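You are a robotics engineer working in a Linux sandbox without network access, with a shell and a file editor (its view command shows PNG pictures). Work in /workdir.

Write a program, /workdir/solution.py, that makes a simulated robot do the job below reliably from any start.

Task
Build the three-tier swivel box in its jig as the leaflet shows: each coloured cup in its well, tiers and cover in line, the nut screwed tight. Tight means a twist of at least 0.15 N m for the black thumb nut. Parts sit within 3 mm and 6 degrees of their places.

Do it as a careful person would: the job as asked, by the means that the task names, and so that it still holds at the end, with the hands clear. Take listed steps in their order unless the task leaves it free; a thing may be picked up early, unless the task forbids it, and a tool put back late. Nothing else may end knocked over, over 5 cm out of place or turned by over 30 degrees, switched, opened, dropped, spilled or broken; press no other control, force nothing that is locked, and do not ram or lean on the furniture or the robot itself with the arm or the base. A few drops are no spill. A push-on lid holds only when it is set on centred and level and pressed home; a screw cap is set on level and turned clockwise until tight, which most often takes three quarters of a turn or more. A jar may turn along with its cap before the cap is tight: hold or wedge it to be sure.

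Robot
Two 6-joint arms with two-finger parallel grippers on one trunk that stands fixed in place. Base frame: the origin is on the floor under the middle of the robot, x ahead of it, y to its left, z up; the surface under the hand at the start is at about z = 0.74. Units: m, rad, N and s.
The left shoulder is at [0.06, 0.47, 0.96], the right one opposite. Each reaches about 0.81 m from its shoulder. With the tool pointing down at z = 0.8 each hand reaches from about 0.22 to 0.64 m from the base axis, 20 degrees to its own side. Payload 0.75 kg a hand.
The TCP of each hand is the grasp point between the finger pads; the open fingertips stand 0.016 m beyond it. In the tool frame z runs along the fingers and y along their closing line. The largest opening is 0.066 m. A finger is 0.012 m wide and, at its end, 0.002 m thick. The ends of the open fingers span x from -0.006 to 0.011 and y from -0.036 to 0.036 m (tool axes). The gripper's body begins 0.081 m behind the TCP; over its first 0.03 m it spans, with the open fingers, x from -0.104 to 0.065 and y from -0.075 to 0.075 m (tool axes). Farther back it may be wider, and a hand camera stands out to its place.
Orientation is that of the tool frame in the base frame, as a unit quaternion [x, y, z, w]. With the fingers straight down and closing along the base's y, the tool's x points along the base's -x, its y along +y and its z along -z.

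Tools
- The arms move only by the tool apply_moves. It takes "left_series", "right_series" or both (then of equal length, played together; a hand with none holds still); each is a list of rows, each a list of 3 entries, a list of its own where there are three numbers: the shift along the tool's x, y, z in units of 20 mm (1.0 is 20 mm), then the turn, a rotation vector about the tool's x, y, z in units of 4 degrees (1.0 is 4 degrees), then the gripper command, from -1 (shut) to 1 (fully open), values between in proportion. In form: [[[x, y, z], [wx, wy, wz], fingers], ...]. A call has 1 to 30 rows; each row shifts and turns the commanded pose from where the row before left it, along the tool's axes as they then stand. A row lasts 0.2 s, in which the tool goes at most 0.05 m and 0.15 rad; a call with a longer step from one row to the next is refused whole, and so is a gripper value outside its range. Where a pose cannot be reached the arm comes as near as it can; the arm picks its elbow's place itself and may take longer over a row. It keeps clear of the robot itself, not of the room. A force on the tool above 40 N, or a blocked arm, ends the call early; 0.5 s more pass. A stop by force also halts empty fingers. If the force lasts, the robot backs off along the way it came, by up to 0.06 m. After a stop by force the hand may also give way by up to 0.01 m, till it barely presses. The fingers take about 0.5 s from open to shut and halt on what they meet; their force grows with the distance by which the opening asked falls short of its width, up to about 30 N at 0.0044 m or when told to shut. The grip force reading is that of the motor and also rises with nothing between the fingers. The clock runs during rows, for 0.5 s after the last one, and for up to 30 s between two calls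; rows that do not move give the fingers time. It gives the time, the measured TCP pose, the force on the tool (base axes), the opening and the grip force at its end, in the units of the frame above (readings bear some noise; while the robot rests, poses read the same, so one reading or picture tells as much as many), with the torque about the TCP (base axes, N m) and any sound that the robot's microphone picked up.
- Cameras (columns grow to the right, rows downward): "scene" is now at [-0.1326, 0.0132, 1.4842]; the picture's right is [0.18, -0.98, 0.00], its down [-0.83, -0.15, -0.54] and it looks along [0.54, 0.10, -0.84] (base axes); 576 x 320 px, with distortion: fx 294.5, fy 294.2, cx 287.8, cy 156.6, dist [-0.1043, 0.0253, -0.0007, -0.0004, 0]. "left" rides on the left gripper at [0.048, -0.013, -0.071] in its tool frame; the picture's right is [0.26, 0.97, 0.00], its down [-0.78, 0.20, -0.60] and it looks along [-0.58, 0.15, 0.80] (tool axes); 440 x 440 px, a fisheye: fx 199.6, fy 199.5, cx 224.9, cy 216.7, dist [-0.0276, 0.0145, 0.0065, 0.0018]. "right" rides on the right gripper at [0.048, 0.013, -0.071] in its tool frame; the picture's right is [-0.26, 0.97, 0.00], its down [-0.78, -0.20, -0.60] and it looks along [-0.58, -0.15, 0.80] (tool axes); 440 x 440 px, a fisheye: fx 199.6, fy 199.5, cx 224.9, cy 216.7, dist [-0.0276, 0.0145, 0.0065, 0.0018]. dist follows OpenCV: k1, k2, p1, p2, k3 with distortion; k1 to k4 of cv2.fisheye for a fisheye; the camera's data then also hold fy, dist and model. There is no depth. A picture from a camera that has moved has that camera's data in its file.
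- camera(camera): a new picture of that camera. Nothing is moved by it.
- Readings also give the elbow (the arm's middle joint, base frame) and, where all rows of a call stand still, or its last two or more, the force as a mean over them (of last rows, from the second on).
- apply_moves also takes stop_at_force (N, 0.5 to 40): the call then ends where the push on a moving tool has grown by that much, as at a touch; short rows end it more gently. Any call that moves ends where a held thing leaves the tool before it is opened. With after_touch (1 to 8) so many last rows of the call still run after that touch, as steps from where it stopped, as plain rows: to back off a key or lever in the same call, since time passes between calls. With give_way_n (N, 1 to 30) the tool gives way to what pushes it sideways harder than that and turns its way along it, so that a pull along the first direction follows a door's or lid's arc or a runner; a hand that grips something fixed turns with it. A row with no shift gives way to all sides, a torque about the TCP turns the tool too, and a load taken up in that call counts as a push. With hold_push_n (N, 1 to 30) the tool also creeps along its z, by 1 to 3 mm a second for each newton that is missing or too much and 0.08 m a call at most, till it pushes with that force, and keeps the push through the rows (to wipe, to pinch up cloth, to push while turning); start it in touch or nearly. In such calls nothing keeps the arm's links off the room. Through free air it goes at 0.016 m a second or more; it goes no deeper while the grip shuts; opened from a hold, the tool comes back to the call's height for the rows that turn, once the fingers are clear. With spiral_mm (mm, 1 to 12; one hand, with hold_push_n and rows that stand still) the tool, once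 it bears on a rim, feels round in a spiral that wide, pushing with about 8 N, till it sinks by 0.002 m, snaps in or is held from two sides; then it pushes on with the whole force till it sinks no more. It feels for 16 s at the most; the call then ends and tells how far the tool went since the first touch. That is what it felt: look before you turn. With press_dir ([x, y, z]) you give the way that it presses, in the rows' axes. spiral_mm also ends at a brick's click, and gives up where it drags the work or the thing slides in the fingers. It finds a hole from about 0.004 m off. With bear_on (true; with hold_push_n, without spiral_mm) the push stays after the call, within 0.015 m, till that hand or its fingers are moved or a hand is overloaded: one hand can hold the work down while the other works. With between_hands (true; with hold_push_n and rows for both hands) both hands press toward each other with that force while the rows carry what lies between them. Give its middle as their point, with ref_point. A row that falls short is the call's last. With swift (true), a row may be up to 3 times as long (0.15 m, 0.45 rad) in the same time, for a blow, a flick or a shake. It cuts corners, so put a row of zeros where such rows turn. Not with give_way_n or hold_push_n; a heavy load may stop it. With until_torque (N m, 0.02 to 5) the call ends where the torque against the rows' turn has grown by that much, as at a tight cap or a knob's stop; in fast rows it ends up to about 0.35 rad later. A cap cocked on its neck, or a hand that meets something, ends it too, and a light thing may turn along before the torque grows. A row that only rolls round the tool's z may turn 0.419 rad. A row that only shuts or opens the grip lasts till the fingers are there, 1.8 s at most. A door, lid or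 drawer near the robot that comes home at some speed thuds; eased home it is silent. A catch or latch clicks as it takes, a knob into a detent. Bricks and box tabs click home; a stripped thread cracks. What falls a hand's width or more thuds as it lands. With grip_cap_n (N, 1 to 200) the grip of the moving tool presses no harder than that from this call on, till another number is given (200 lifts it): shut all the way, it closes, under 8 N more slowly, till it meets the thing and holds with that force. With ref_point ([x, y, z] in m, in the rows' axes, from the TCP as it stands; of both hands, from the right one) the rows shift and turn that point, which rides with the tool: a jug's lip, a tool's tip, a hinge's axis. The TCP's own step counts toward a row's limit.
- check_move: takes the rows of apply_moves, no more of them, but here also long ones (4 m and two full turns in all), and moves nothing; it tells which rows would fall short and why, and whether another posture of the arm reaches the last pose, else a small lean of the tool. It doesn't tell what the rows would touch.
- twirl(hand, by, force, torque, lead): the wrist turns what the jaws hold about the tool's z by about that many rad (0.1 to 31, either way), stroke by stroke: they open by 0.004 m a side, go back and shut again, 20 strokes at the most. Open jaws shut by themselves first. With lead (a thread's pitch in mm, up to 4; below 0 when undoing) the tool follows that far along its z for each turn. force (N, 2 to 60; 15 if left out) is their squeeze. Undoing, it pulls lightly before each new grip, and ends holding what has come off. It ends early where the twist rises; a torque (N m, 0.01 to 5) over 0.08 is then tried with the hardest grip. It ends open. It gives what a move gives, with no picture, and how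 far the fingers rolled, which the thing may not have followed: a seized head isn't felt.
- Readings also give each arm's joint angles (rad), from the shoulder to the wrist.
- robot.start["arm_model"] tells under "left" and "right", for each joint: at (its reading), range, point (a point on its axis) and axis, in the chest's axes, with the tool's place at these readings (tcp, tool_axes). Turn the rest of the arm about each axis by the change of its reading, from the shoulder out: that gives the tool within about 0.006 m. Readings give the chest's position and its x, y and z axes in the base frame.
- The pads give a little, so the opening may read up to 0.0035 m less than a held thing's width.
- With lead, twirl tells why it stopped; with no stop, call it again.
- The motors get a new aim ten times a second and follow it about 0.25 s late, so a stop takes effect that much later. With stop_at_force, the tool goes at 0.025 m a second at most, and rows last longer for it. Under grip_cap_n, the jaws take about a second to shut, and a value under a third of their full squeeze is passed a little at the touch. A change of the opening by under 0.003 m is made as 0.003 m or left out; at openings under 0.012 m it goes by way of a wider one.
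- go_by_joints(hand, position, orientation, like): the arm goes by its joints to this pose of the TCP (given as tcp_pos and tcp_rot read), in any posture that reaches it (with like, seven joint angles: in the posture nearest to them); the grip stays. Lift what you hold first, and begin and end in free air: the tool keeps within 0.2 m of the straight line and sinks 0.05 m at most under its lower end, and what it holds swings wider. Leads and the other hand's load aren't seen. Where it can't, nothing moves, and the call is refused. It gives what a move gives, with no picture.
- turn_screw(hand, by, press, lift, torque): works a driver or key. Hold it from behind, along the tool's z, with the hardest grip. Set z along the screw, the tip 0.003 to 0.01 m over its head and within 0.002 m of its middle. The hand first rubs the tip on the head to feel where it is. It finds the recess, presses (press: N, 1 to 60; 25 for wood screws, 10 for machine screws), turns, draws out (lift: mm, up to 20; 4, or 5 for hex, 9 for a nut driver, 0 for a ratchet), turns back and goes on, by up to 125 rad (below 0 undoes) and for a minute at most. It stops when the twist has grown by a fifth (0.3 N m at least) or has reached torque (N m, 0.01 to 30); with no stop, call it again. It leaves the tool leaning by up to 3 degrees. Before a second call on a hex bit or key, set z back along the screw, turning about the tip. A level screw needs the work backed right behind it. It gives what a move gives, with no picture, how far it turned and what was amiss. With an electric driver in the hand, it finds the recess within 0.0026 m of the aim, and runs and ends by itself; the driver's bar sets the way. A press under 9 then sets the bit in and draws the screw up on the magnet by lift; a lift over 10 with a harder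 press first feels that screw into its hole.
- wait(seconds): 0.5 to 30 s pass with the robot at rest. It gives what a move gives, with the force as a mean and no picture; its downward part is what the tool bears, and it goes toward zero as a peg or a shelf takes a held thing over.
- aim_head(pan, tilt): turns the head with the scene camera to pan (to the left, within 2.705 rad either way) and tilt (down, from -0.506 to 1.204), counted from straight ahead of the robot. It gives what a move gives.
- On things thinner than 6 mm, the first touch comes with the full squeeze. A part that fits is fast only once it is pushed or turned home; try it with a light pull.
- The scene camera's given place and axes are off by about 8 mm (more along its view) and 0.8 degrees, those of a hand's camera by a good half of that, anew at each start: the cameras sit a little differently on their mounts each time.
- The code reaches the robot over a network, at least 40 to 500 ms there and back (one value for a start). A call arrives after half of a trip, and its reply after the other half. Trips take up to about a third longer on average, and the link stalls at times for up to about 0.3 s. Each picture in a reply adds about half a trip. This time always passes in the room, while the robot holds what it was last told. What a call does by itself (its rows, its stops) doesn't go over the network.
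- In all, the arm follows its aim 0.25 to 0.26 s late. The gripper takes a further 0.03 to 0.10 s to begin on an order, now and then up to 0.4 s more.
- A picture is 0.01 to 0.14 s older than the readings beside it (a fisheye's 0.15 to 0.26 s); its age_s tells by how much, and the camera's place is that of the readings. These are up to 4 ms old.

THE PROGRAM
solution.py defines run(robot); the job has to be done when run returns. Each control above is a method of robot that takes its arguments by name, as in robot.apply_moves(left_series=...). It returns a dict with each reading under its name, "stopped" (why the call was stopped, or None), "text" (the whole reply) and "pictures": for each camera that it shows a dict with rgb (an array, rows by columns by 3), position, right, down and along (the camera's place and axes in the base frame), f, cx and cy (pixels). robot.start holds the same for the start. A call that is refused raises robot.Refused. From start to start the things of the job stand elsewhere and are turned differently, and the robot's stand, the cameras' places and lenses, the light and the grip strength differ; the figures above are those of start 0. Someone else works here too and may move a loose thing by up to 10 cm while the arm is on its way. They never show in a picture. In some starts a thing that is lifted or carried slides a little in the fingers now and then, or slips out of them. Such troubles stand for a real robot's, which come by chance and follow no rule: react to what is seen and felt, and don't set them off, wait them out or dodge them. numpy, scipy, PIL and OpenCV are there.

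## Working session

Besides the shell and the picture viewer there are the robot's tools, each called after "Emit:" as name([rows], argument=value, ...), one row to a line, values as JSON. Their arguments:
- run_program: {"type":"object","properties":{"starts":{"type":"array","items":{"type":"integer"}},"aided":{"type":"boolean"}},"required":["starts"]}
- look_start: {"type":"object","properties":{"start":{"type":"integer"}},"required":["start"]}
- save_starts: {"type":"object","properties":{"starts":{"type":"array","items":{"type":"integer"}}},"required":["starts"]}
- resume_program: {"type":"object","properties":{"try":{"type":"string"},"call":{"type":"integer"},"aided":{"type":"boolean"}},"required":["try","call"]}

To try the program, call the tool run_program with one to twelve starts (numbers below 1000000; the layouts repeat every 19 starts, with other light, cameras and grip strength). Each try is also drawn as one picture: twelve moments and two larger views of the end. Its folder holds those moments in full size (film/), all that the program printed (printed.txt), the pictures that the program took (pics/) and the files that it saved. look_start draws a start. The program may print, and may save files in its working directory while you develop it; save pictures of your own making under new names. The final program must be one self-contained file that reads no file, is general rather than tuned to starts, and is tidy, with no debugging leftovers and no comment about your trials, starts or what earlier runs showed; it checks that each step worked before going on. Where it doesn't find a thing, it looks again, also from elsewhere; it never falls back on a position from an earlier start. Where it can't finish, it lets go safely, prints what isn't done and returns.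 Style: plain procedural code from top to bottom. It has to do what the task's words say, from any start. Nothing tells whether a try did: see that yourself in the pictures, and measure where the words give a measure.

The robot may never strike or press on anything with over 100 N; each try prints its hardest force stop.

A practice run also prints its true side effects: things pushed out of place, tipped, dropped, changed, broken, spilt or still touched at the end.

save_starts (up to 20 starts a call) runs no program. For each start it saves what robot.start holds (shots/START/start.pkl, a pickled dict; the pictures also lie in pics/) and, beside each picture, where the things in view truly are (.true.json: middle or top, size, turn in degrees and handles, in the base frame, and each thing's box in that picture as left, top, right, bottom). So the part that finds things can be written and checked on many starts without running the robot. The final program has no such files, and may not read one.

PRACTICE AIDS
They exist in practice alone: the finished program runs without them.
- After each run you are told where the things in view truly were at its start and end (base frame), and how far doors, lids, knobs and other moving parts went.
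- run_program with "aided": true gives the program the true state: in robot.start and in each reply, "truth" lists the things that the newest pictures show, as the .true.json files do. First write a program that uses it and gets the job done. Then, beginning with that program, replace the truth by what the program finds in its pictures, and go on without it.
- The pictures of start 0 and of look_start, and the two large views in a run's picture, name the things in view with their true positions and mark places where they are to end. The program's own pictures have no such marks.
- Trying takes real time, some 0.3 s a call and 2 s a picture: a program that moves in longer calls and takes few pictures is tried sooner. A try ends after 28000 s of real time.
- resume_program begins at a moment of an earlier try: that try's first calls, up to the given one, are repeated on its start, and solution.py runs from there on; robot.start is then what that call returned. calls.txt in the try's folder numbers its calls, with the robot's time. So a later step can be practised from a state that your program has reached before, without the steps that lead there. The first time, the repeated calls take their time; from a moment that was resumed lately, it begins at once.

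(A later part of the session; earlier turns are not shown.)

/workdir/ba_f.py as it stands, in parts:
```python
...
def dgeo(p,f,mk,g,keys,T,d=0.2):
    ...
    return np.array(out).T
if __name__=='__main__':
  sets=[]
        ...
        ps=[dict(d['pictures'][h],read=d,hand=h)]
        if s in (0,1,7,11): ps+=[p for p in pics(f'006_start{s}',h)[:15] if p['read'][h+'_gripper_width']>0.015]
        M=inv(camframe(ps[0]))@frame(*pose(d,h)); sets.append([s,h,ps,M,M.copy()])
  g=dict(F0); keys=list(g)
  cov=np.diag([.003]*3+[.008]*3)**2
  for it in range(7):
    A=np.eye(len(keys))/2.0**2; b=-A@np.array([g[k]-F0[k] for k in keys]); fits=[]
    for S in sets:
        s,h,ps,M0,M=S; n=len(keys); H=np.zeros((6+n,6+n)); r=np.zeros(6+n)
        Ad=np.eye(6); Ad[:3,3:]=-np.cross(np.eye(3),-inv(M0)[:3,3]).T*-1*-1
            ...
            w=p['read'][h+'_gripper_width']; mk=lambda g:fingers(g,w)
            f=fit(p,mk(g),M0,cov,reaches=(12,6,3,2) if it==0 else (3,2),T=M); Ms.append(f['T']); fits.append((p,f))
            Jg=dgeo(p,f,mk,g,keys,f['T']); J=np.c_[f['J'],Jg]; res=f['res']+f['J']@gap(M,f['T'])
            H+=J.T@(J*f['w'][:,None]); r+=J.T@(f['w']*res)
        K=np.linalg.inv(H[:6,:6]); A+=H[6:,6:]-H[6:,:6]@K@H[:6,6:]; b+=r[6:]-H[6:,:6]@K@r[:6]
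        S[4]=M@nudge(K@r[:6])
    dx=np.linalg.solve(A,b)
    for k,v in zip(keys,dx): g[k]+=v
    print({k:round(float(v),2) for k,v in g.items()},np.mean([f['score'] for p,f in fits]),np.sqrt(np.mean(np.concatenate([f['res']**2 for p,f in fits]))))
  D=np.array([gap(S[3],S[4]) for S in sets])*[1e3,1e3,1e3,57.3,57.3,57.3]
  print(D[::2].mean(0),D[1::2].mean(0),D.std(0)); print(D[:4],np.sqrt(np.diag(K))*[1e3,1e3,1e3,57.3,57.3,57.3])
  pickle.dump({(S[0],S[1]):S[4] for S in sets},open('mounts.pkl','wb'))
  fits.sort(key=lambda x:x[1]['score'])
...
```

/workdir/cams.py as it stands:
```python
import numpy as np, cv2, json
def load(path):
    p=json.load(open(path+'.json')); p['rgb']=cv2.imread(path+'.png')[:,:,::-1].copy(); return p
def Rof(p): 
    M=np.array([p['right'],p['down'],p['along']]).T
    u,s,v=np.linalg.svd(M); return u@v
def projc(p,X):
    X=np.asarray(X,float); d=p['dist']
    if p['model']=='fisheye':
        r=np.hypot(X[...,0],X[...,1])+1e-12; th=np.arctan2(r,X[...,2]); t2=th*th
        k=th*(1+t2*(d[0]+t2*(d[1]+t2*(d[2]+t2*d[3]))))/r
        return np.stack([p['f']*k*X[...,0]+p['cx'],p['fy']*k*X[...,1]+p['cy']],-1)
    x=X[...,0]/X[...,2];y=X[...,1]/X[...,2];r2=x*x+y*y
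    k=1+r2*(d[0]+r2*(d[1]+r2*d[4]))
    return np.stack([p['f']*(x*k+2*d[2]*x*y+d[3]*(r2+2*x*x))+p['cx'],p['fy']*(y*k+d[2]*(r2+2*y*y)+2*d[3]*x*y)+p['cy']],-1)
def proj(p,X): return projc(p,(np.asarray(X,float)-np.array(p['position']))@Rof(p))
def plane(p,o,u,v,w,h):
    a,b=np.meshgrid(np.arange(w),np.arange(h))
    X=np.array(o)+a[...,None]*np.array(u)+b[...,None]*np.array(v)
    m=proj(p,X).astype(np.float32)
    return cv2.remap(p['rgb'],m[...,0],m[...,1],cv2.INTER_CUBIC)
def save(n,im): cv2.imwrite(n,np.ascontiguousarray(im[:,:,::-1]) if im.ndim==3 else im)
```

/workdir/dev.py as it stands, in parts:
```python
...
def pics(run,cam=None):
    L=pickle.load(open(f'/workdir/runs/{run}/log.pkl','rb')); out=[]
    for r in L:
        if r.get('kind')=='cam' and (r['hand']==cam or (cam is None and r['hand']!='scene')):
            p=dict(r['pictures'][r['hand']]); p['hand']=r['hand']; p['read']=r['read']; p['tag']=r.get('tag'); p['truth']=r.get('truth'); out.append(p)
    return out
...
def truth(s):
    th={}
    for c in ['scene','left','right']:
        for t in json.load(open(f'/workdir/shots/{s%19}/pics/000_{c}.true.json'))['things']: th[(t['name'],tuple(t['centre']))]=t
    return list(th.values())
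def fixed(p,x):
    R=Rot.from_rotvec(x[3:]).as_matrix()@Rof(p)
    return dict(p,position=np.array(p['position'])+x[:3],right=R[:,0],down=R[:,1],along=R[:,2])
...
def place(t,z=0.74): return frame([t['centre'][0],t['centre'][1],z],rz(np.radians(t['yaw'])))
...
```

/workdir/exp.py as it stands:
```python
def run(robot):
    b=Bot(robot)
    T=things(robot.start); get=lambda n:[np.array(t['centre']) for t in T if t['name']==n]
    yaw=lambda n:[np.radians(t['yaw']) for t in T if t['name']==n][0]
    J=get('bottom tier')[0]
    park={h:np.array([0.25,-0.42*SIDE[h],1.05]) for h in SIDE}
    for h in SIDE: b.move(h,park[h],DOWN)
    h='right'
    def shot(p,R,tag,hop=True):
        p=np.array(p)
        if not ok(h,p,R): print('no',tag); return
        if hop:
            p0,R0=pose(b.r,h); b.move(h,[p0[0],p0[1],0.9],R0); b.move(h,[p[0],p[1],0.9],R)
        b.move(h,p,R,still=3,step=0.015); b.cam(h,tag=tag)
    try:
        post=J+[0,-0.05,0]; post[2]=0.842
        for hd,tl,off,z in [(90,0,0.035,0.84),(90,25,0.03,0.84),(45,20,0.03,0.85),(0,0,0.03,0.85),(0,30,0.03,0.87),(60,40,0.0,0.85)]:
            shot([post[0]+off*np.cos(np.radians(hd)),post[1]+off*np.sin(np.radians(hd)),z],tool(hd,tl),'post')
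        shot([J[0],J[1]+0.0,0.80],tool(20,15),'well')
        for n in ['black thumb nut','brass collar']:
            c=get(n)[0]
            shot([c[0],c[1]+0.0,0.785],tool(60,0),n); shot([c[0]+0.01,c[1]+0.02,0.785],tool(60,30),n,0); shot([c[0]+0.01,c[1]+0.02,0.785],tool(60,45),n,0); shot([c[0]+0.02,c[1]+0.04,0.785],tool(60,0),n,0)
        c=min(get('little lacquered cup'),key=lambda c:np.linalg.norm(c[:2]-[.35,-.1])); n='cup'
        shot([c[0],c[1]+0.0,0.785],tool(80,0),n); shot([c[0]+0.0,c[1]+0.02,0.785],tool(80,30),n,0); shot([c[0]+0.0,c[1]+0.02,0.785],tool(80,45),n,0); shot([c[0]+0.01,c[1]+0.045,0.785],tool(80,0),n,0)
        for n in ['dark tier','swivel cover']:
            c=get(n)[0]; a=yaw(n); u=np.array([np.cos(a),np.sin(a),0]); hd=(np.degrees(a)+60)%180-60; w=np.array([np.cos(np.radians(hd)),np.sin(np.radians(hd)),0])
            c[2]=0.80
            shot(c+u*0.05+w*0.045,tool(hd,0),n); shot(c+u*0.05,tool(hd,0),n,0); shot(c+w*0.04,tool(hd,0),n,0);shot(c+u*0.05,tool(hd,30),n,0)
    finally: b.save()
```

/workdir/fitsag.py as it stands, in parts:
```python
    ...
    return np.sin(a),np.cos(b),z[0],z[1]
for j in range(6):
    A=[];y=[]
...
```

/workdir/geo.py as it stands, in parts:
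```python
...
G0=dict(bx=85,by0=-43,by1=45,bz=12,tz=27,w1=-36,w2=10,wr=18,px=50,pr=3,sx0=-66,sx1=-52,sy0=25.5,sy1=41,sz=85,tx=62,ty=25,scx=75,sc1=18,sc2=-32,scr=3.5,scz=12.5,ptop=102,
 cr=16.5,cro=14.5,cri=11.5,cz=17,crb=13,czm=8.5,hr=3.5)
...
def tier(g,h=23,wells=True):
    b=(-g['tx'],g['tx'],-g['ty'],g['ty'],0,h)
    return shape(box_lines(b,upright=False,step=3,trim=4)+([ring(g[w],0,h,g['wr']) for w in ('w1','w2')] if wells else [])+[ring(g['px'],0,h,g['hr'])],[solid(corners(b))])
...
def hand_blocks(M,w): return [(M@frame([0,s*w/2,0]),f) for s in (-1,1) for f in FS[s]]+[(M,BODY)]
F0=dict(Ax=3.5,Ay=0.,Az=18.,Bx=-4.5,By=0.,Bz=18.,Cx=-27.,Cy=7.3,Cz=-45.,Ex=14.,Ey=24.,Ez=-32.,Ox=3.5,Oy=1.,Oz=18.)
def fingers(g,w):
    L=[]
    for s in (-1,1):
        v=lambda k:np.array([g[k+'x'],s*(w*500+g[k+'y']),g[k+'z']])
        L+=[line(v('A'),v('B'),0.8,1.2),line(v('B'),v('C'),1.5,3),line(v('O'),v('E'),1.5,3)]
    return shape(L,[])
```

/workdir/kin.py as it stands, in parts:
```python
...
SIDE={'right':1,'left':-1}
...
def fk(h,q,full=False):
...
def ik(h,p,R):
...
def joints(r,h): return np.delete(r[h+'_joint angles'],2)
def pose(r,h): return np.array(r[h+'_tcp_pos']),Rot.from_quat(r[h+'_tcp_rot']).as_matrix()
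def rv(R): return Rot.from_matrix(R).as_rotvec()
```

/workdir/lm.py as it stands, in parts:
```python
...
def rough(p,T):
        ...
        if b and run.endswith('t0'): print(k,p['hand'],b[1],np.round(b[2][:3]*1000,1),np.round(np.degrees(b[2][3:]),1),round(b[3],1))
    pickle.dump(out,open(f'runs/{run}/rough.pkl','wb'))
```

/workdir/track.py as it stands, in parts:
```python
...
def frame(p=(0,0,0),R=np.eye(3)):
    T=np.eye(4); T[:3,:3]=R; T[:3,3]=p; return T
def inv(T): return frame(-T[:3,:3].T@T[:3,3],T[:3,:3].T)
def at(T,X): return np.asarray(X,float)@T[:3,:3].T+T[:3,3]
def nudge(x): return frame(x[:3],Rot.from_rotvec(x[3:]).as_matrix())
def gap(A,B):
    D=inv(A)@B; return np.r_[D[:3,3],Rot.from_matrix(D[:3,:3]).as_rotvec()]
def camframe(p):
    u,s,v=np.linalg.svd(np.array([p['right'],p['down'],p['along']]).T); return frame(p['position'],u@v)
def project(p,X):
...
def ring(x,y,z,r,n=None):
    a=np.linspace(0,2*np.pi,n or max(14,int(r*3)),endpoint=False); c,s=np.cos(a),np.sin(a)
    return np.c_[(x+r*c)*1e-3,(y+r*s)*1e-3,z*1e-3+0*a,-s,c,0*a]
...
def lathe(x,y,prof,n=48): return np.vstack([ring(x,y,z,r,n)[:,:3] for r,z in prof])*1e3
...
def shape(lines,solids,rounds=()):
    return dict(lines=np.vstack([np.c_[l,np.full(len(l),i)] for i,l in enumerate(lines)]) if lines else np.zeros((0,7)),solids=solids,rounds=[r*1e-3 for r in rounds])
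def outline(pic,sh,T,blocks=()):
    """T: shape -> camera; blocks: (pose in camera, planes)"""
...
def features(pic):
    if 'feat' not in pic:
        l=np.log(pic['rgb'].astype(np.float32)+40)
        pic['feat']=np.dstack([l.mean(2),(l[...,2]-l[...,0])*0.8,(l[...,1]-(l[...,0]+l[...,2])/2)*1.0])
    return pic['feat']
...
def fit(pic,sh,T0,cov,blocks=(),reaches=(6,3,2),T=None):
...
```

View /workdir/v/a.png

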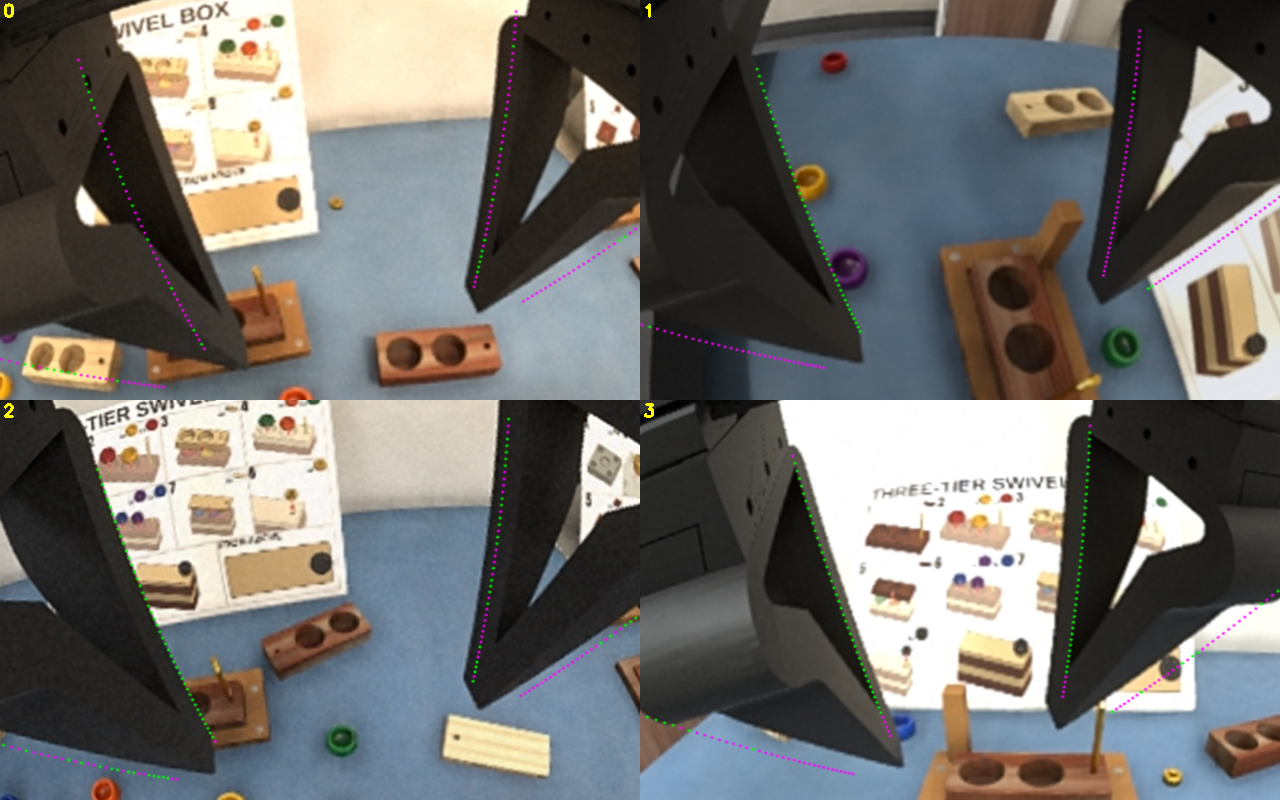

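```bash
cd /workdir; cat >> track.py <<'E'
def edge_maps(pic):
    if 'edges' not in pic:
        F=cv2.GaussianBlur(features(pic),(0,0),0.8); gx=cv2.Sobel(F,-1,1,0)/8; gy=cv2.Sobel(F,-1,0,1)/8
        xx,xy,yy=(gx*gx).sum(2),(gx*gy).sum(2),(gy*gy).sum(2); g2=xx+yy; maps=[]
        for a in np.arange(12)*np.pi/12:
            c=((xx-yy)*np.cos(2*a)+2*xy*np.sin(2*a))/(g2+1e-9)
            maps.append(cv2.GaussianBlur(np.clip(c,0,1)**4*np.sqrt(g2)/(np.sqrt(g2)+0.05),(0,0),1.0))
        pic['edges']=np.array(maps,np.float32)
    return pic['edges']
def search(pic,sh,T0,cov,blocks=(),tries=4,count=3000):
    E,uv,nrm=outline(pic,sh,T0,blocks)
    if len(E)<8: return None
    k=max(1,len(E)//160); E,uv,nrm=E[::k],uv[::k],nrm[::k]
    J=np.stack([(project(pic,at(T0@nudge(e*1e-5),E[:,:3]))-uv)/1e-5 for e in np.eye(6)],2)
    maps=edge_maps(pic); b=np.round(np.arctan2(nrm[:,1],nrm[:,0])*12/np.pi).astype(int)%12
    L=np.linalg.cholesky(cov); JL=(J@L).astype(np.float32); rng=np.random.default_rng(0)
    def rate(Z):
        q=np.round(uv[:,:,None]+JL@Z.T.astype(np.float32)).astype(int)
        return maps[b[:,None],np.clip(q[:,1],0,maps.shape[1]-1),np.clip(q[:,0],0,maps.shape[2]-1)].mean(0)-0.002*(Z*Z).sum(1)
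    px=np.sqrt((JL**2).sum(1).mean(0)).max()
    Z=rng.normal(size=(count,6))*1.2; s=rate(Z); Z=Z[np.argsort(-s)[:30]]
    for spread in (0.5,0.3,0.2,0.1):
        N=Z[:,None]+rng.normal(size=(len(Z),30,6))*spread; N[:,0]=Z
        s=rate(N.reshape(-1,6)).reshape(len(Z),-1); Z=N[np.arange(len(Z)),s.argmax(1)]; s=s.max(1)
    best=None; seen=[]
    for z in Z[np.argsort(-s)]:
        d=(nrm[:,:,None]*JL).sum(1)@z
        if any(np.sqrt(np.mean((d-o)**2))<1.5 for o in seen): continue
        seen.append(d); f=fit(pic,sh,T0,cov,blocks,(4,2.5,2),T0@nudge(L@z))
        if f:
            x=np.linalg.solve(L,gap(T0,f['T'])); f['rate']=f['score']-0.003*x@x
            if best is None or f['rate']>best['rate']: best=f
        if len(seen)>=tries: break
    return best
E
sed -i "s/g=dict(F0); keys=list(g)/g=dict(F0); keys='Ay Az By Bz Cx Cy Ex Ey Ox Oy Bx'.split()/; s/f=fit(p,mk(g),M0,cov,reaches=(12,6,3,2) if it==0 else (3,2),T=M)/f=search(p,mk(g),M0,cov) if it in (0,3) else fit(p,mk(g),M0,cov,reaches=(3,2),T=M)/" ba_f.py
sed -i "s/line(v('A'),v('B'),0.8,1.2),line(v('B'),v('C'),1.5,3),line(v('O'),v('E'),1.5,3)/line(v('A'),v('B'),0.5,1.5),line(v('B'),v('C'),1.5,3),line(v('O'),v('E'),1.5,3)/" geo.py; time python3 ba_f.py
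```

```text
{'Ax': 3.5, 'Ay': -0.68, 'Az': 17.86, 'Bx': 0.41, 'By': -1.16, 'Bz': 16.99, 'Cx': -26.3, 'Cy': 7.29, 'Cz': -45.0, 'Ex': 16.63, 'Ey': 24.39, 'Ez': -32.0, 'Ox': 7.65, 'Oy': -0.55, 'Oz': 18.0} 0.7701922667055606 0.5228981192181321
{'Ax': 3.5, 'Ay': -1.26, 'Az': 20.14, 'Bx': 1.42, 'By': -1.51, 'Bz': 21.59, 'Cx': -27.72, 'Cy': 7.67, 'Cz': -45.0, 'Ex': 18.75, 'Ey': 23.61, 'Ez': -32.0, 'Ox': 9.82, 'Oy': -1.6, 'Oz': 18.0} 0.543424700569647 0.7183912993800792
{'Ax': 3.5, 'Ay': -1.73, 'Az': 21.42, 'Bx': 1.32, 'By': -1.44, 'Bz': 24.04, 'Cx': -28.25, 'Cy': 7.78, 'Cz': -45.0, 'Ex': 19.78, 'Ey': 22.77, 'Ez': -32.0, 'Ox': 10.62, 'Oy': -2.01, 'Oz': 18.0} 0.5416469103903478 0.7033248198730014
{'Ax': 3.5, 'Ay': 0.89, 'Az': 17.27, 'Bx': -0.64, 'By': -0.39, 'Bz': 22.2, 'Cx': -27.44, 'Cy': 7.6, 'Cz': -45.0, 'Ex': 17.12, 'Ey': 24.09, 'Ez': -32.0, 'Ox': 7.49, 'Oy': 1.37, 'Oz': 18.0} 0.8156472344466686 0.4655115567431805
{'Ax': 3.5, 'Ay': -0.26, 'Az': 15.76, 'Bx': -0.08, 'By': 0.02, 'Bz': 21.07, 'Cx': -24.77, 'Cy': 7.07, 'Cz': -45.0, 'Ex': 18.28, 'Ey': 21.91, 'Ez': -32.0, 'Ox': 8.17, 'Oy': 0.32, 'Oz': 18.0} 0.6141868863398302 0.6408286724079734
{'Ax': 3.5, 'Ay': -3.28, 'Az': 8.61, 'Bx': -2.0, 'By': -0.3, 'Bz': 18.27, 'Cx': -25.92, 'Cy': 6.52, 'Cz': -45.0, 'Ex': 15.75, 'Ey': 19.68, 'Ez': -32.0, 'Ox': 6.0, 'Oy': -2.62, 'Oz': 18.0} 0.7336488323461143 0.5171221642955739
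{'Ax': 3.5, 'Ay': -5.92, 'Az': 4.33, 'Bx': -3.32, 'By': 0.18, 'Bz': 16.12, 'Cx': -26.64, 'Cy': 6.92, 'Cz': -45.0, 'Ex': 13.57, 'Ey': 20.48, 'Ez': -32.0, 'Ox': 4.26, 'Oy': -2.76, 'Oz': 18.0} 0.617372947133695 0.5922811443442005
[-1.8629 -1.0932 -2.5391  0.0425 -0.0064  0.2189] [ 0.9877 -0.1935 -3.9798  0.2056 -0.0684 -0.016 ] [4.5282 2.5656 3.9903 0.3629 0.1756 0.5333]
[[-4.0625  0.0251 -0.5752  0.3819 -0.1379  0.648 ]
 [-6.7328 -3.5501 -0.445  -0.2763 -0.1949 -0.0142]
 [-5.5451 -2.9098  5.3127  0.6439  0.0268  0.8032]
 [-3.6294  2.3588 -4.445   1.6884  0.1878  2.7357]] [0.1233 0.1332 0.3198 0.2234 0.2455 0.2606]
real	0m28.528s
user	0m25.887s
sys	0m2.795s
```

View /workdir/v/a.png

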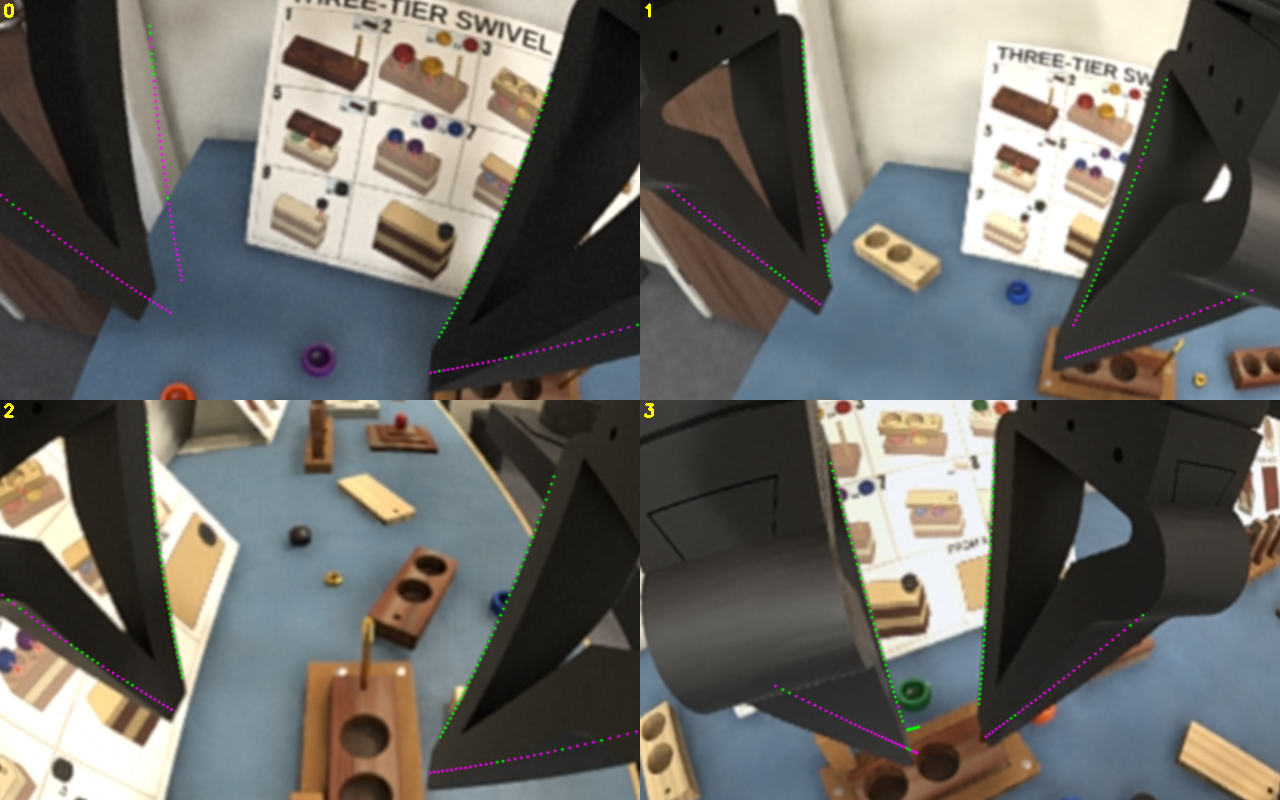

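```bash
cd /workdir; python3 - <<'E'
s=open('ba_f.py').read()
s=s.replace("keys='Ay Az By Bz Cx Cy Ex Ey Ox Oy Bx'.split()","keys='Cx Cy Ex Ey Ox Oy Bx By'.split(); g.update(Az=16,Bz=16,Oz=16,Ax=5.5,Ox=5.5,Bx=-3,Cx=-25,Ex=16,Cz=-45); F0=dict(g)")
s=s.replace(">0.015]",">0.03]")
s=s.replace("H+=J.T@(J*f['w'][:,None]); r+=J.T@(f['w']*res)","H+=J.T@(J*f['w'][:,None])/4/len(ps)**.5; r+=J.T@(f['w']*res)/4/len(ps)**.5")
s=s.replace("S[4]=M@nudge(K@r[:6])","S[5:]=[K@r[:6],K@H[:6,6:]]").replace("s,h,ps,M0,M=S;","s,h,ps,M0,M=S[:5];")
s=s.replace("    for k,v in zip(keys,dx): g[k]+=v","    for k,v in zip(keys,dx): g[k]+=v\n    for S in sets: S[4]=S[4]@nudge(S[5]-S[6]@dx)")
s=s.replace("print({k:round(float(v),2) for k,v in g.items()}","print({k:round(float(g[k]),2) for k in keys}")
open('ba_f.py','w').write(s)
E
python3 ba_f.py
```

```text
{'Cx': -23.0, 'Cy': 5.9, 'Ex': 18.3, 'Ey': 19.45, 'Ox': 8.94, 'Oy': -1.98, 'Bx': 0.55, 'By': -1.08} 0.7795102560560188 0.5076038482999972
{'Cx': -23.36, 'Cy': 6.16, 'Ex': 18.06, 'Ey': 20.61, 'Ox': 8.9, 'Oy': -1.61, 'Bx': -0.31, 'By': -0.46} 0.8328421895580033 0.3688620122890656
{'Cx': -23.55, 'Cy': 6.19, 'Ex': 18.04, 'Ey': 20.71, 'Ox': 8.88, 'Oy': -1.5, 'Bx': -0.79, 'By': -0.27} 0.8378612974222724 0.34881003107464853
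{'Cx': -24.18, 'Cy': 5.87, 'Ex': 17.08, 'Ey': 21.69, 'Ox': 7.56, 'Oy': 0.58, 'Bx': -1.72, 'By': -0.5} 0.8676599670442287 0.3159185448955826
{'Cx': -24.75, 'Cy': 6.23, 'Ex': 16.61, 'Ey': 23.23, 'Ox': 7.18, 'Oy': 1.98, 'Bx': -2.28, 'By': -0.12} 0.8829828559139513 0.24901877070550166
{'Cx': -24.61, 'Cy': 6.16, 'Ex': 16.63, 'Ey': 23.32, 'Ox': 7.25, 'Oy': 1.97, 'Bx': -2.26, 'By': -0.12} 0.8848524661547877 0.23868003205097382
{'Cx': -24.62, 'Cy': 6.17, 'Ex': 16.63, 'Ey': 23.33, 'Ox': 7.26, 'Oy': 1.97, 'Bx': -2.26, 'By': -0.12} 0.8846673362270404 0.2401379198146027
[-0.9098 -1.0729  1.7103 -0.0047  0.0119 -0.0014] [ 1.3941  0.1794  0.4946  0.0994 -0.0148  0.0229] [4.9995 2.402  4.9193 0.1838 0.1728 0.3148]
[[-3.8327 -0.4456  4.4971 -0.0768 -0.1767 -0.3015]
 [-6.9171 -3.3353  2.4295 -0.2018 -0.3514  0.4419]
 [-5.5015 -3.2488  8.2984  0.2866  0.0296  0.1552]
 [-6.7994  3.3774  4.402   0.2362 -0.0613  0.2255]] [0.182  0.1514 0.4566 0.2953 0.317  0.2347]
```

View /workdir/v/a.png

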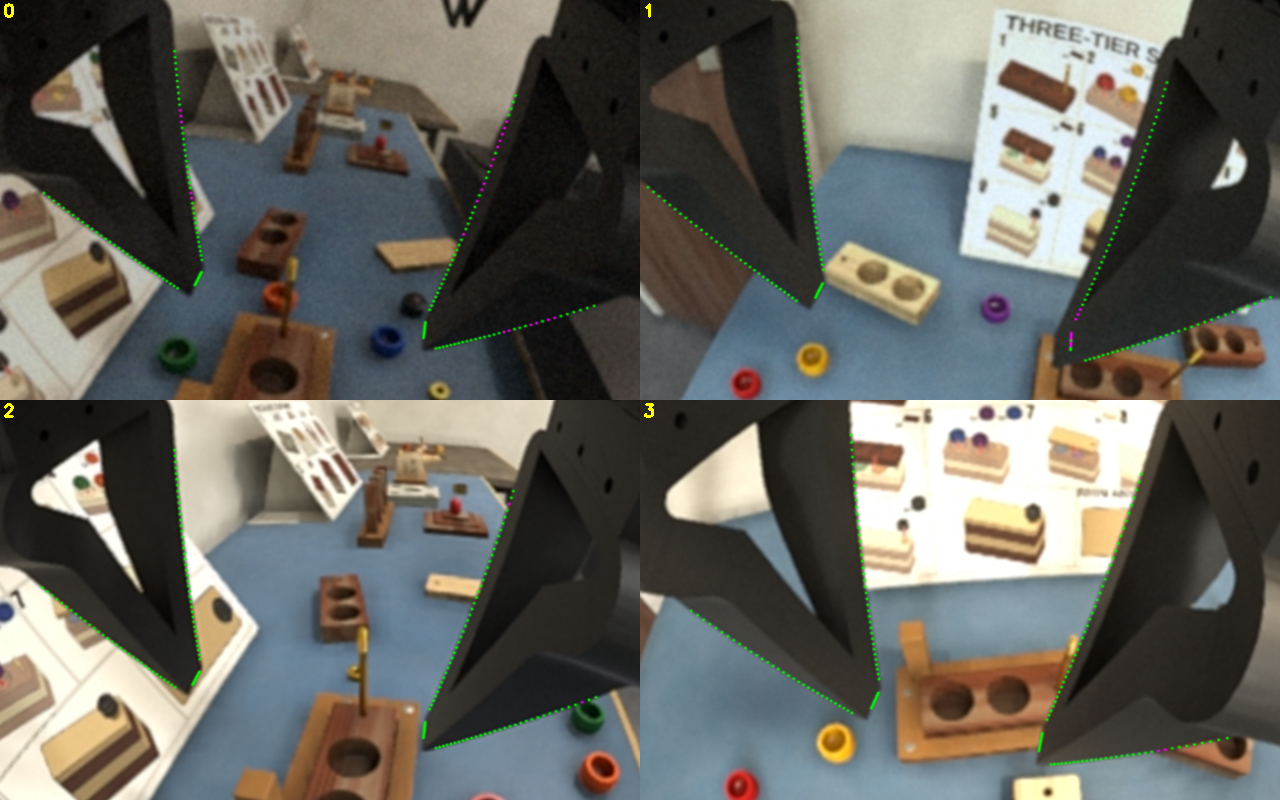

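```bash
cd /workdir; python3 - <<'E'
s=open('ba_f.py').read()
s=s.replace("keys='Cx Cy Ex Ey Ox Oy Bx By'.split(); g.update(Az=16,Bz=16,Oz=16,Ax=5.5,Ox=5.5,Bx=-3,Cx=-25,Ex=16,Cz=-45)","keys='Cx Cy Ex Ey Ox Oy Bx By Ay'.split(); g.update(Az=16,Bz=16,Oz=16,Ax=7.2,Ox=7.2,Bx=-2.3,By=0,Cx=-24.6,Cy=6.2,Ex=16.6,Ey=23.3,Oy=2,Cz=-45)")
s=s.replace("        s,h,ps,M0,M=S[:5];","        s,h,ps,M0,M=S[:5]; cov=mount_cov(M0)\n        for p in ps:\n            if it==0: p['feat']=features(p)*np.float32([0.35,0.1,0.1])\n       ")
s=s.replace("if __name__","""def mount_cov(M):
    A=np.zeros((6,6)); R=M[:3,:3].T; c=inv(M)[:3,3]; A[:3,:3]=A[3:,3:]=R; A[:3,3:]=np.cross(np.eye(3),c)@R
    return A@np.diag([.0028,.0028,.007,.006,.006,.006])**2@A.T
if __name__""")
s=s.replace("  D=np.array([gap(S[3],S[4]) for S in sets])","  print(sorted(round(float(f['score']),2) for p,f in fits)[:10])\n  D=np.array([gap(inv(S[3]),inv(S[4])) for S in sets])").replace("range(7)","range(6)")
open('ba_f.py','w').write(s)
E
python3 ba_f.py
cat > ba.py <<'E'
from dev import *
from geo import *
from ba_f import dgeo
import sys
MO=pickle.load(open('mounts.pkl','rb'))
G=dict(G0); G.update(sz=80,hz=12,lr=9,li=3.6,lz=8,nr=13.5,nz=23.5,n1=17,nb=12.5,nc=7.5,wr2=18,hr2=3.5,tz2=23)
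def collar(g): return shape([ring(0,0,g['lz'],g['li'])],[],[lathe(0,0,[(g['lr']-.6,0),(g['lr'],.6),(g['lr'],g['lz']-.6),(g['lr']-.6,g['lz'])])])
def nut(g):
    top=[(g['nr']*np.cos(a),g['n1']+(g['nz']-g['n1'])*np.sin(a)) for a in np.linspace(0,1.4,6)]
    return shape([],[],[lathe(0,0,[(g['nb'],0)]+top)])
MK={'bottom tier':(jig,'bx by0 by1 bz tz w1 w2 wr px pr sx0 sx1 sy0 sy1 sz tx ty scx sc1 sc2 scr scz ptop'),'little lacquered cup':(cup,'cr cro cri cz crb czm'),'brass collar':(collar,'lr li lz'),'black thumb nut':(nut,'nr nz n1 nb'),
 'dark tier':(lambda g:tier(dict(g,tx=62,ty=25,wr=g['wr2'],hr=g['hr2']),g['tz2']),'wr2 hr2 tz2 w1 w2 px'),'pale tier':(lambda g:tier(dict(g,tx=62,ty=25,wr=g['wr2'],hr=g['hr2']),g['tz2']),'wr2 hr2 tz2 w1 w2 px'),'swivel cover':(lambda g:tier(dict(g,tx=62,ty=25,hr=g['hr2']),g['hz'],False),'hz hr2 px')}
keys=sorted({k for v in MK.values() for k in v[1].split()}); GI=dict(G)
views=[]; objs={}
for run in ['006_start0','006_start1','006_start7','006_start11','007_start0','007_start7']:
    s=int(run.split('start')[1]); P=pics(run); T=[t for t in truth(s) if t['name'] in MK]
    X=pickle.load(open(f'runs/{run}/rough.pkl','rb')) if run<'007' else [None]*len(P)
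    for i,t in enumerate(T): objs.setdefault((s,i),[t['name'],place(t),place(t)])
    for k,(p,x) in enumerate(zip(P,X)):
        p['s']=s; p['id']=(run,k); p['blocks']=hand_blocks(MO[s,p['hand']],p['read'][p['hand']+'_gripper_width']); p['C0']=camframe(p)
        if x and x[1]>=5: p['C']=camframe(fixed(p,x[2]))
        else:
            Jg=[o[1] for kk,o in objs.items() if kk[0]==s and o[0]=='bottom tier'][0]
            near=min([o for kk,o in objs.items() if kk[0]==s],key=lambda o:np.linalg.norm(o[1][:3,3]-p['C0'][:3,3])-0.15*(o[0]=='bottom tier'))
            Ti=inv(p['C0'])@near[1]; A=np.zeros((6,6)); R=Ti[:3,:3].T; A[:3,:3]=A[3:,3:]=R; A[:3,3:]=np.cross(np.eye(3),inv(Ti)[:3,3])@R
            f=search(p,MK[near[0]][0](G),Ti,A@np.diag([.006]*3+[.025]*3)**2@A.T,p['blocks'],tries=6,count=8000)
            if not f or f['score']<0.65: continue
            p['C']=near[1]@inv(f['T'])
        views.append(p)
ok_=list(objs); n=len(keys)+3*len(ok_); print(len(views))
for it in range(5):
    A=np.zeros((n,n)); b=np.zeros(n); SH={k:v[0](G) for k,v in MK.items()}; cache={}
    def mkc(name):
        def f(g):
            kk=(name,tuple(g.values()))
            if kk not in cache: cache[kk]=MK[name][0](g)
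            return cache[kk]
        return f
    for i,k in enumerate(keys): A[i,i]=1/2.**2; b[i]=(GI[k]-G[k])/4
    for i,k in enumerate(ok_):
        sg=np.array([.0003,.0003,.005])*(0.1 if objs[k][0]=='bottom tier' else 1); j=len(keys)+3*i; A[j:j+3,j:j+3]=np.diag(1/sg**2); b[j:j+3]=-gap(objs[k][1],objs[k][2])[[0,1,5]]/sg**2
    rs=[]
    for p in views:
        H=np.zeros((6+n,6+n)); r=np.zeros(6+n); sg=np.array([.01]*3+[.05]*3); H[:6,:6]=np.diag(1/sg**2); r[:6]=-gap(p['C0'],p['C'])/sg**2; p['fits']=[]
        mine=[(i,k) for i,k in enumerate(ok_) if k[0]==p['s']]
        for i,k in mine:
            name,_,O=objs[k]; T=inv(p['C'])@O
            if np.linalg.norm(T[:3,3])>0.42: continue
            bl=p['blocks']+[(inv(p['C'])@objs[kk][2],sd) for _,kk in mine if kk!=k for sd in SH[objs[kk][0]]['solids']]
            f=fit(p,SH[name],T,np.diag([.002 if it<2 else 0.0003]*3+[.01 if it<2 else .002]*3)**2,bl,(4,2) if it<2 else (2,))
            if not f or f['score']<0.5 or f['n']<20: continue
            p['fits'].append(f); J=np.zeros((f['n'],6+n)); X=at(T,f['E'][:,:3]); uv=project(p,X)
            J[:,:6]=np.stack([((project(p,at(nudge(-e*1e-5),X))-uv)*f['nrm']).sum(1)/1e-5 for e in np.eye(6)],1)
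            ks=MK[name][1].split()
            if it>0: J[:,[6+keys.index(q) for q in ks]]=dgeo(p,f,mkc(name),G,ks,f['T'])
            J[:,6+len(keys)+3*i:9+len(keys)+3*i]=f['J'][:,[0,1,5]]
            res=f['res']+f['J']@gap(T,f['T']); w=f['w']/2; H+=J.T@(J*w[:,None]); r+=J.T@(w*res); rs.append(res[f['w']>.5])
        K=np.linalg.inv(H[:6,:6]); A+=H[6:,6:]-H[6:,:6]@K@H[:6,6:]; b+=r[6:]-H[6:,:6]@K@r[:6]; p['upd']=(K@r[:6],K@H[:6,6:]); p['cov']=K
    dx=np.linalg.solve(A,b)
    for k,v in zip(keys,dx): G[k]+=v
    for i,k in enumerate(ok_): v=dx[len(keys)+3*i:][:3]; objs[k][2]=objs[k][2]@nudge(np.array([v[0],v[1],0,0,0,v[2]]))
    for p in views: p['C']=p['C']@nudge(p['upd'][0]-p['upd'][1]@dx)
    print(np.concatenate(rs).std())
print({k:round(float(G[k]),2) for k in keys})
for p in views: p.pop('feat',None); p.pop('edges',None)
pickle.dump((views,objs,G),open('ba.pkl','wb'))
E
time python3 ba.py
```

```text
{'Cx': -23.74, 'Cy': 6.15, 'Ex': 17.44, 'Ey': 23.27, 'Ox': 7.92, 'Oy': 2.33, 'Bx': -1.6, 'By': -0.04, 'Ay': -0.04} 0.8499678975165734 0.25834436289493157
{'Cx': -23.76, 'Cy': 6.15, 'Ex': 17.43, 'Ey': 23.29, 'Ox': 7.92, 'Oy': 2.33, 'Bx': -1.62, 'By': -0.04, 'Ay': -0.06} 0.850923196066277 0.25345215609014565
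{'Cx': -23.76, 'Cy': 6.15, 'Ex': 17.43, 'Ey': 23.29, 'Ox': 7.92, 'Oy': 2.33, 'Bx': -1.62, 'By': -0.04, 'Ay': -0.06} 0.8508344281343166 0.25473284930417645
{'Cx': -23.76, 'Cy': 6.15, 'Ex': 17.43, 'Ey': 23.29, 'Ox': 7.92, 'Oy': 2.33, 'Bx': -1.62, 'By': -0.04, 'Ay': -0.06} 0.8509387657825621 0.25354012161563305
{'Cx': -23.76, 'Cy': 6.15, 'Ex': 17.43, 'Ey': 23.29, 'Ox': 7.92, 'Oy': 2.33, 'Bx': -1.62, 'By': -0.04, 'Ay': -0.06} 0.8508237820615879 0.25511330871132987
{'Cx': -23.76, 'Cy': 6.15, 'Ex': 17.43, 'Ey': 23.29, 'Ox': 7.92, 'Oy': 2.33, 'Bx': -1.62, 'By': -0.04, 'Ay': -0.06} 0.8508209220333536 0.25515585200512964
[0.71, 0.73, 0.75, 0.75, 0.76, 0.78, 0.78, 0.79, 0.79, 0.8]
[ 0.6894 -0.3868 -2.9654  0.0062  0.018   0.0322] [-0.5306  0.8122 -0.4858 -0.0219  0.0583 -0.0072] [2.4494 3.1174 6.6532 0.1537 0.1132 0.241 ]
[[ -0.4733  -0.7167  -6.4712   0.1509  -0.1817   0.1488]
 [  4.9479  -3.2295  -6.0038   0.3868   0.1716  -0.4013]
 [  1.0157  -0.4589 -10.9458   0.0636   0.3046   0.0388]
 [ -1.598   -3.8025  -8.6165   0.0719   0.1845  -0.0008]] [0.1959 0.1524 0.5437 0.2546 0.2797 0.2093]
221
0.8848896892062984
0.5536158612285444
0.350838902656647
0.32824028335046895
0.3198186243851106
{'bx': 84.96, 'by0': -42.1, 'by1': 44.98, 'bz': 11.59, 'cr': 16.11, 'crb': 13.04, 'cri': 10.48, 'cro': 14.47, 'cz': 15.59, 'czm': 10.1, 'hr2': 2.93, 'hz': 10.3, 'li': 2.95, 'lr': 8.45, 'lz': 6.2, 'n1': 14.12, 'nb': 12.06, 'nr': 13.35, 'nz': 19.32, 'pr': 2.45, 'ptop': 100.24, 'px': 49.85, 'sc1': 17.82, 'sc2': -32.16, 'scr': 3.91, 'scx': 74.87, 'scz': 12.73, 'sx0': -69.46, 'sx1': -52.36, 'sy0': 26.56, 'sy1': 42.33, 'sz': 79.38, 'tx': 61.85, 'ty': 25.21, 'tz': 25.01, 'tz2': 21.37, 'w1': -36.91, 'w2': 9.0, 'wr': 17.55, 'wr2': 17.56}
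real	1m47.600s
user	3m18.769s
sys	0m1.172s
```

```bash
cd /workdir
cat > errfit.py <<'E'
from dev import *
from scipy.optimize import least_squares
views,objs,G=pickle.load(open('ba.pkl','rb')); MO=pickle.load(open('mounts.pkl','rb'))
def Mnom(h):
    return np.mean([inv(camframe(d['pictures'][h]))@frame(*pose(d,h)) for d in [pickle.load(open(f'shots/{s}/start.pkl','rb')) for s in range(19)]],0)
MN={h:Mnom(h) for h in SIDE}
for h in SIDE: print(inv(MN[h])[:3,3],rv(inv(MN[h])[:3,:3]))
for s in (0,1,7,11):
  for h in SIDE:
    V=[p for p in views if p['s']==s and p['hand']==h and np.sqrt(np.trace(p['cov'][3:,3:]))<0.003 and len(p['fits'])>2]
    Q=[]; rows=[]
    for p in V:
        q=ik(h,*pose(p['read'],h)); T=frame([0,0,0.0015])@p['C']@MO[s,h]; qt=ik(h,T[:3,3],T[:3,:3])
        Q.append(q); rows.append(np.degrees(qt-q))
        p['q']=q; p['T']=T
    rows=np.array(rows); Q=np.array(Q)
    print(s,h,len(V),'mean',rows.mean(0).round(2),'std',rows.std(0).round(2))
    if s==1 and h=='right':
        for q,r in zip(Q,rows): print(np.degrees(q).round(0),r.round(2))
pickle.dump([{k:p[k] for k in ('q','T','s','hand','id','read','C0','C')} for p in views if 'q' in p],open('err.pkl','wb'))
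E
python3 errfit.py
```

```text
[ 0.0478  0.0126 -0.0705] [-0.4478 -0.582   1.7594]
[ 0.0481 -0.0125 -0.071 ] [-0.5442 -0.4183  1.264 ]
0 right 30 mean [ 1.15 -1.83  2.99 -0.58 -4.45  1.65] std [0.24 0.84 1.75 0.68 0.95 0.85]
0 left 4 mean [ 1.6  -0.53  0.55 -2.77 -2.12  1.19] std [0.04 0.22 0.45 0.14 0.34 0.1 ]
1 right 11 mean [ 1.05  0.52 -0.76 -3.03  0.36  2.24] std [0.08 0.33 0.68 0.22 0.41 0.18]
[54. 19. 92.  2. 49. 24.] [ 1.02  0.16 -0.05 -2.98 -0.18  2.06]
[56. 21. 86. -3. 58. 44.] [ 1.02  0.34 -0.47 -2.99  0.13  2.1 ]
[ 44.  37.  62.   9.  81. -28.] [ 1.04  0.39 -0.55 -2.93  0.21  2.34]
[ 47.  48.  44.   2.  91. -19.] [ 1.01  0.7  -1.18 -2.85  0.67  2.29]
[ 37.  17. 102.  26.  45. -45.] [ 1.1   0.45 -0.49 -2.98  0.28  2.3 ]
[ 44.  34.  69.   4.  68. -59.] [ 1.16  0.42 -0.66 -3.19  0.5   2.47]
[ 70.  39.  71. -36.  65. 106.] [ 1.18  0.65 -0.79 -3.43  0.39  2.31]
[ 58.  21. 100. -15.  35.  39.] [ 0.99  0.3  -0.4  -2.8   0.11  1.99]
[53. 54. 30. -2. 92. 60.] [ 0.95  1.46 -2.71 -2.92  1.41  2.13]
[ 42.  34.  73.  13.  71. -37.] [ 0.95  0.53 -0.76 -2.8   0.5   2.1 ]
[ 64.  12. 116. -36.  26.  61.] [ 1.11  0.34 -0.25 -3.46 -0.01  2.6 ]
1 left 3 mean [ 0.34  0.57 -0.65 -2.16  1.27  2.73] std [0.03 0.06 0.19 0.05 0.14 0.06]
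7 right 26 mean [-0.24  0.45 -0.79 -0.36  1.53 -3.36] std [0.1  0.12 0.25 0.19 0.21 0.25]
7 left 2 mean [-1.15 -0.68  0.66  2.32  0.42  1.83] std [0.14 0.08 0.24 0.32 0.14 0.38]
11 right 20 mean [ 0.54 -0.45  0.96 -0.58 -1.8  -0.78] std [0.12 0.27 0.49 0.34 0.35 0.37]
11 left 6 mean [-0.31 -0.28  0.38  0.57 -0.07  0.57] std [0.1  0.14 0.27 0.37 0.18 0.39]
```

```bash
cd /workdir; cat > errfit2.py <<'E'
from dev import *
from scipy.optimize import least_squares
V=pickle.load(open('err.pkl','rb'))
def grav(h,q):
    up=np.sin(q[1]+np.arctan2(.06,.3)); fore=np.sin(q[1]+q[2]); p,R,J=fk(h,q,True)
    tip=-np.cross(J[3:].T,R[:,2])[:,2]
    return up,fore,tip
def model(h,q,x,dq):
    up,fore,tip=grav(h,q)
    d=x[:6]+np.array([0,x[6]*up+x[7]*fore+x[20]*tip[1],x[8]*fore+x[9]*tip[2],x[10]*tip[3],x[10]*tip[4],0])+x[21:27]*np.sign(dq)+x[27:33]*np.sin(q)+x[33:39]*np.cos(q)
    return nudge(np.r_[x[11:14],0,0,0])@frame(*fk(h,q+d))@nudge(x[14:20])
sets={'off':list(range(6)),'off+mount':list(range(6))+list(range(14,20)),'+grav':list(range(11))+list(range(14,21)),'off+mount+base':list(range(6))+list(range(11,20)),'+grav+base':list(range(21)),'+lash':list(range(27)),'+sin':list(range(21))+list(range(27,39))}
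sg=np.r_[[.04]*6,[.02]*5,[.003]*3,[.001]*3,[.005]*3,.02,[.01]*6,[.01]*12]
for s in (0,1,7,11):
    h='right'; W=[p for p in V if p['s']==s and p['hand']==h and p['id'][0]<'007']
    P=pics(f'006_start{s}')
    for p in W: p['dq']=p['q']-joints(P[p['id'][1]-1]['read'],h)
    W+=[dict(p,dq=np.zeros(6)) for p in V if p['s']==s and p['hand']==h and p['id'][0]>'007']
    for name,idx in sets.items():
        def full(y): x=np.zeros(39); x[idx]=y; return x
        res=lambda y:np.array([gap(model(h,p['q'],full(y),p['dq']),p['T']) for p in W])
        so=least_squares(lambda y:np.r_[(res(y)/([.0005]*3+[.002]*3)).ravel(),y/sg[idx]],np.zeros(len(idx)),loss='soft_l1')
        print(s,len(W),name.ljust(15),(np.sqrt((res(so.x)**2).mean(0))*([1e3]*3+[57.3]*3)).round(2),(full(so.x)[6:27]*1000).round(1) if name in('+grav+base',) else (full(so.x)[21:27]*1000).round(1) if name=='+lash' else '')
E
python3 errfit2.py
```

```text
0 30 off             [2.4  2.09 0.98 0.19 0.22 0.17] 
0 30 off+mount       [1.55 2.11 1.23 0.14 0.12 0.13] 
0 30 +grav           [1.45 1.86 0.73 0.17 0.13 0.11] 
0 30 off+mount+base  [0.39 0.35 0.62 0.11 0.11 0.09] 
0 30 +grav+base      [0.39 0.34 0.62 0.11 0.11 0.09] [  2.6   3.8  -3.1  -2.1   0.2 -11.2   0.8  -0.9   0.    0.6  -1.8  -3.4   0.1   0.2   2.    0.    0.    0.    0.    0.    0. ]
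0 30 +lash           [0.39 0.35 0.6  0.11 0.11 0.09] [0.1 0.7 0.5 0.  0.4 0.4]
0 30 +sin            [0.41 0.3  0.6  0.1  0.1  0.07] 
1 11 off             [0.57 0.48 0.33 0.12 0.16 0.1 ] 
1 11 off+mount       [0.41 0.4  0.45 0.07 0.13 0.07] 
1 11 +grav           [0.44 0.3  0.26 0.07 0.12 0.06] 
1 11 off+mount+base  [0.33 0.24 0.22 0.08 0.12 0.06] 
1 11 +grav+base      [0.37 0.25 0.19 0.06 0.11 0.06] [ 1.8 -8.7  2.9  3.9 -3.9 -0.1  2.5 -1.3  0.   0.1 -1.  -3.  -0.7  0.4 -3.   0.   0.   0.   0.   0.   0. ]
1 11 +lash           [0.25 0.19 0.18 0.06 0.11 0.06] [ 0.5 -1.2 -1.3  0.2 -0.7  0.3]
1 11 +sin            [0.33 0.24 0.21 0.06 0.11 0.05] 
7 26 off             [0.59 0.56 0.33 0.13 0.12 0.09] 
7 26 off+mount       [0.48 0.53 0.4  0.11 0.11 0.09] 
7 26 +grav           [0.46 0.48 0.3  0.11 0.09 0.08] 
7 26 off+mount+base  [0.28 0.2  0.22 0.1  0.1  0.07] 
7 26 +grav+base      [0.26 0.23 0.21 0.1  0.1  0.07] [-1.1 -0.7  2.3  2.3 -2.4  3.6  0.1 -0.4  0.3 -0.1 -0.7 -0.1 -0.8 -0.5 -1.7  0.   0.   0.   0.   0.   0. ]
7 26 +lash           [0.26 0.24 0.19 0.09 0.1  0.07] [ 0.2  0.3  0.4  0.1 -0.1 -0.4]
7 26 +sin            [0.21 0.17 0.21 0.09 0.1  0.07] 
11 20 off             [0.68 0.41 0.27 0.16 0.23 0.06] 
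11 20 off+mount       [0.36 0.44 0.18 0.12 0.09 0.05] 
11 20 +grav           [0.31 0.36 0.13 0.12 0.1  0.05] 
11 20 off+mount+base  [0.16 0.2  0.16 0.09 0.09 0.04] 
11 20 +grav+base      [0.17 0.22 0.14 0.08 0.08 0.05] [ 0.3 -3.8 -3.7  2.7 -3.2 -4.3  0.6  0.   0.3 -0.1 -0.6 -1.  -3.  -0.3 -3.6  0.   0.   0.   0.   0.   0. ]
11 20 +lash           [0.16 0.22 0.13 0.08 0.08 0.05] [ 0.1 -0.3 -0.3  0.2 -0.3 -0.1]
11 20 +sin            [0.15 0.2  0.15 0.07 0.08 0.04] 
```

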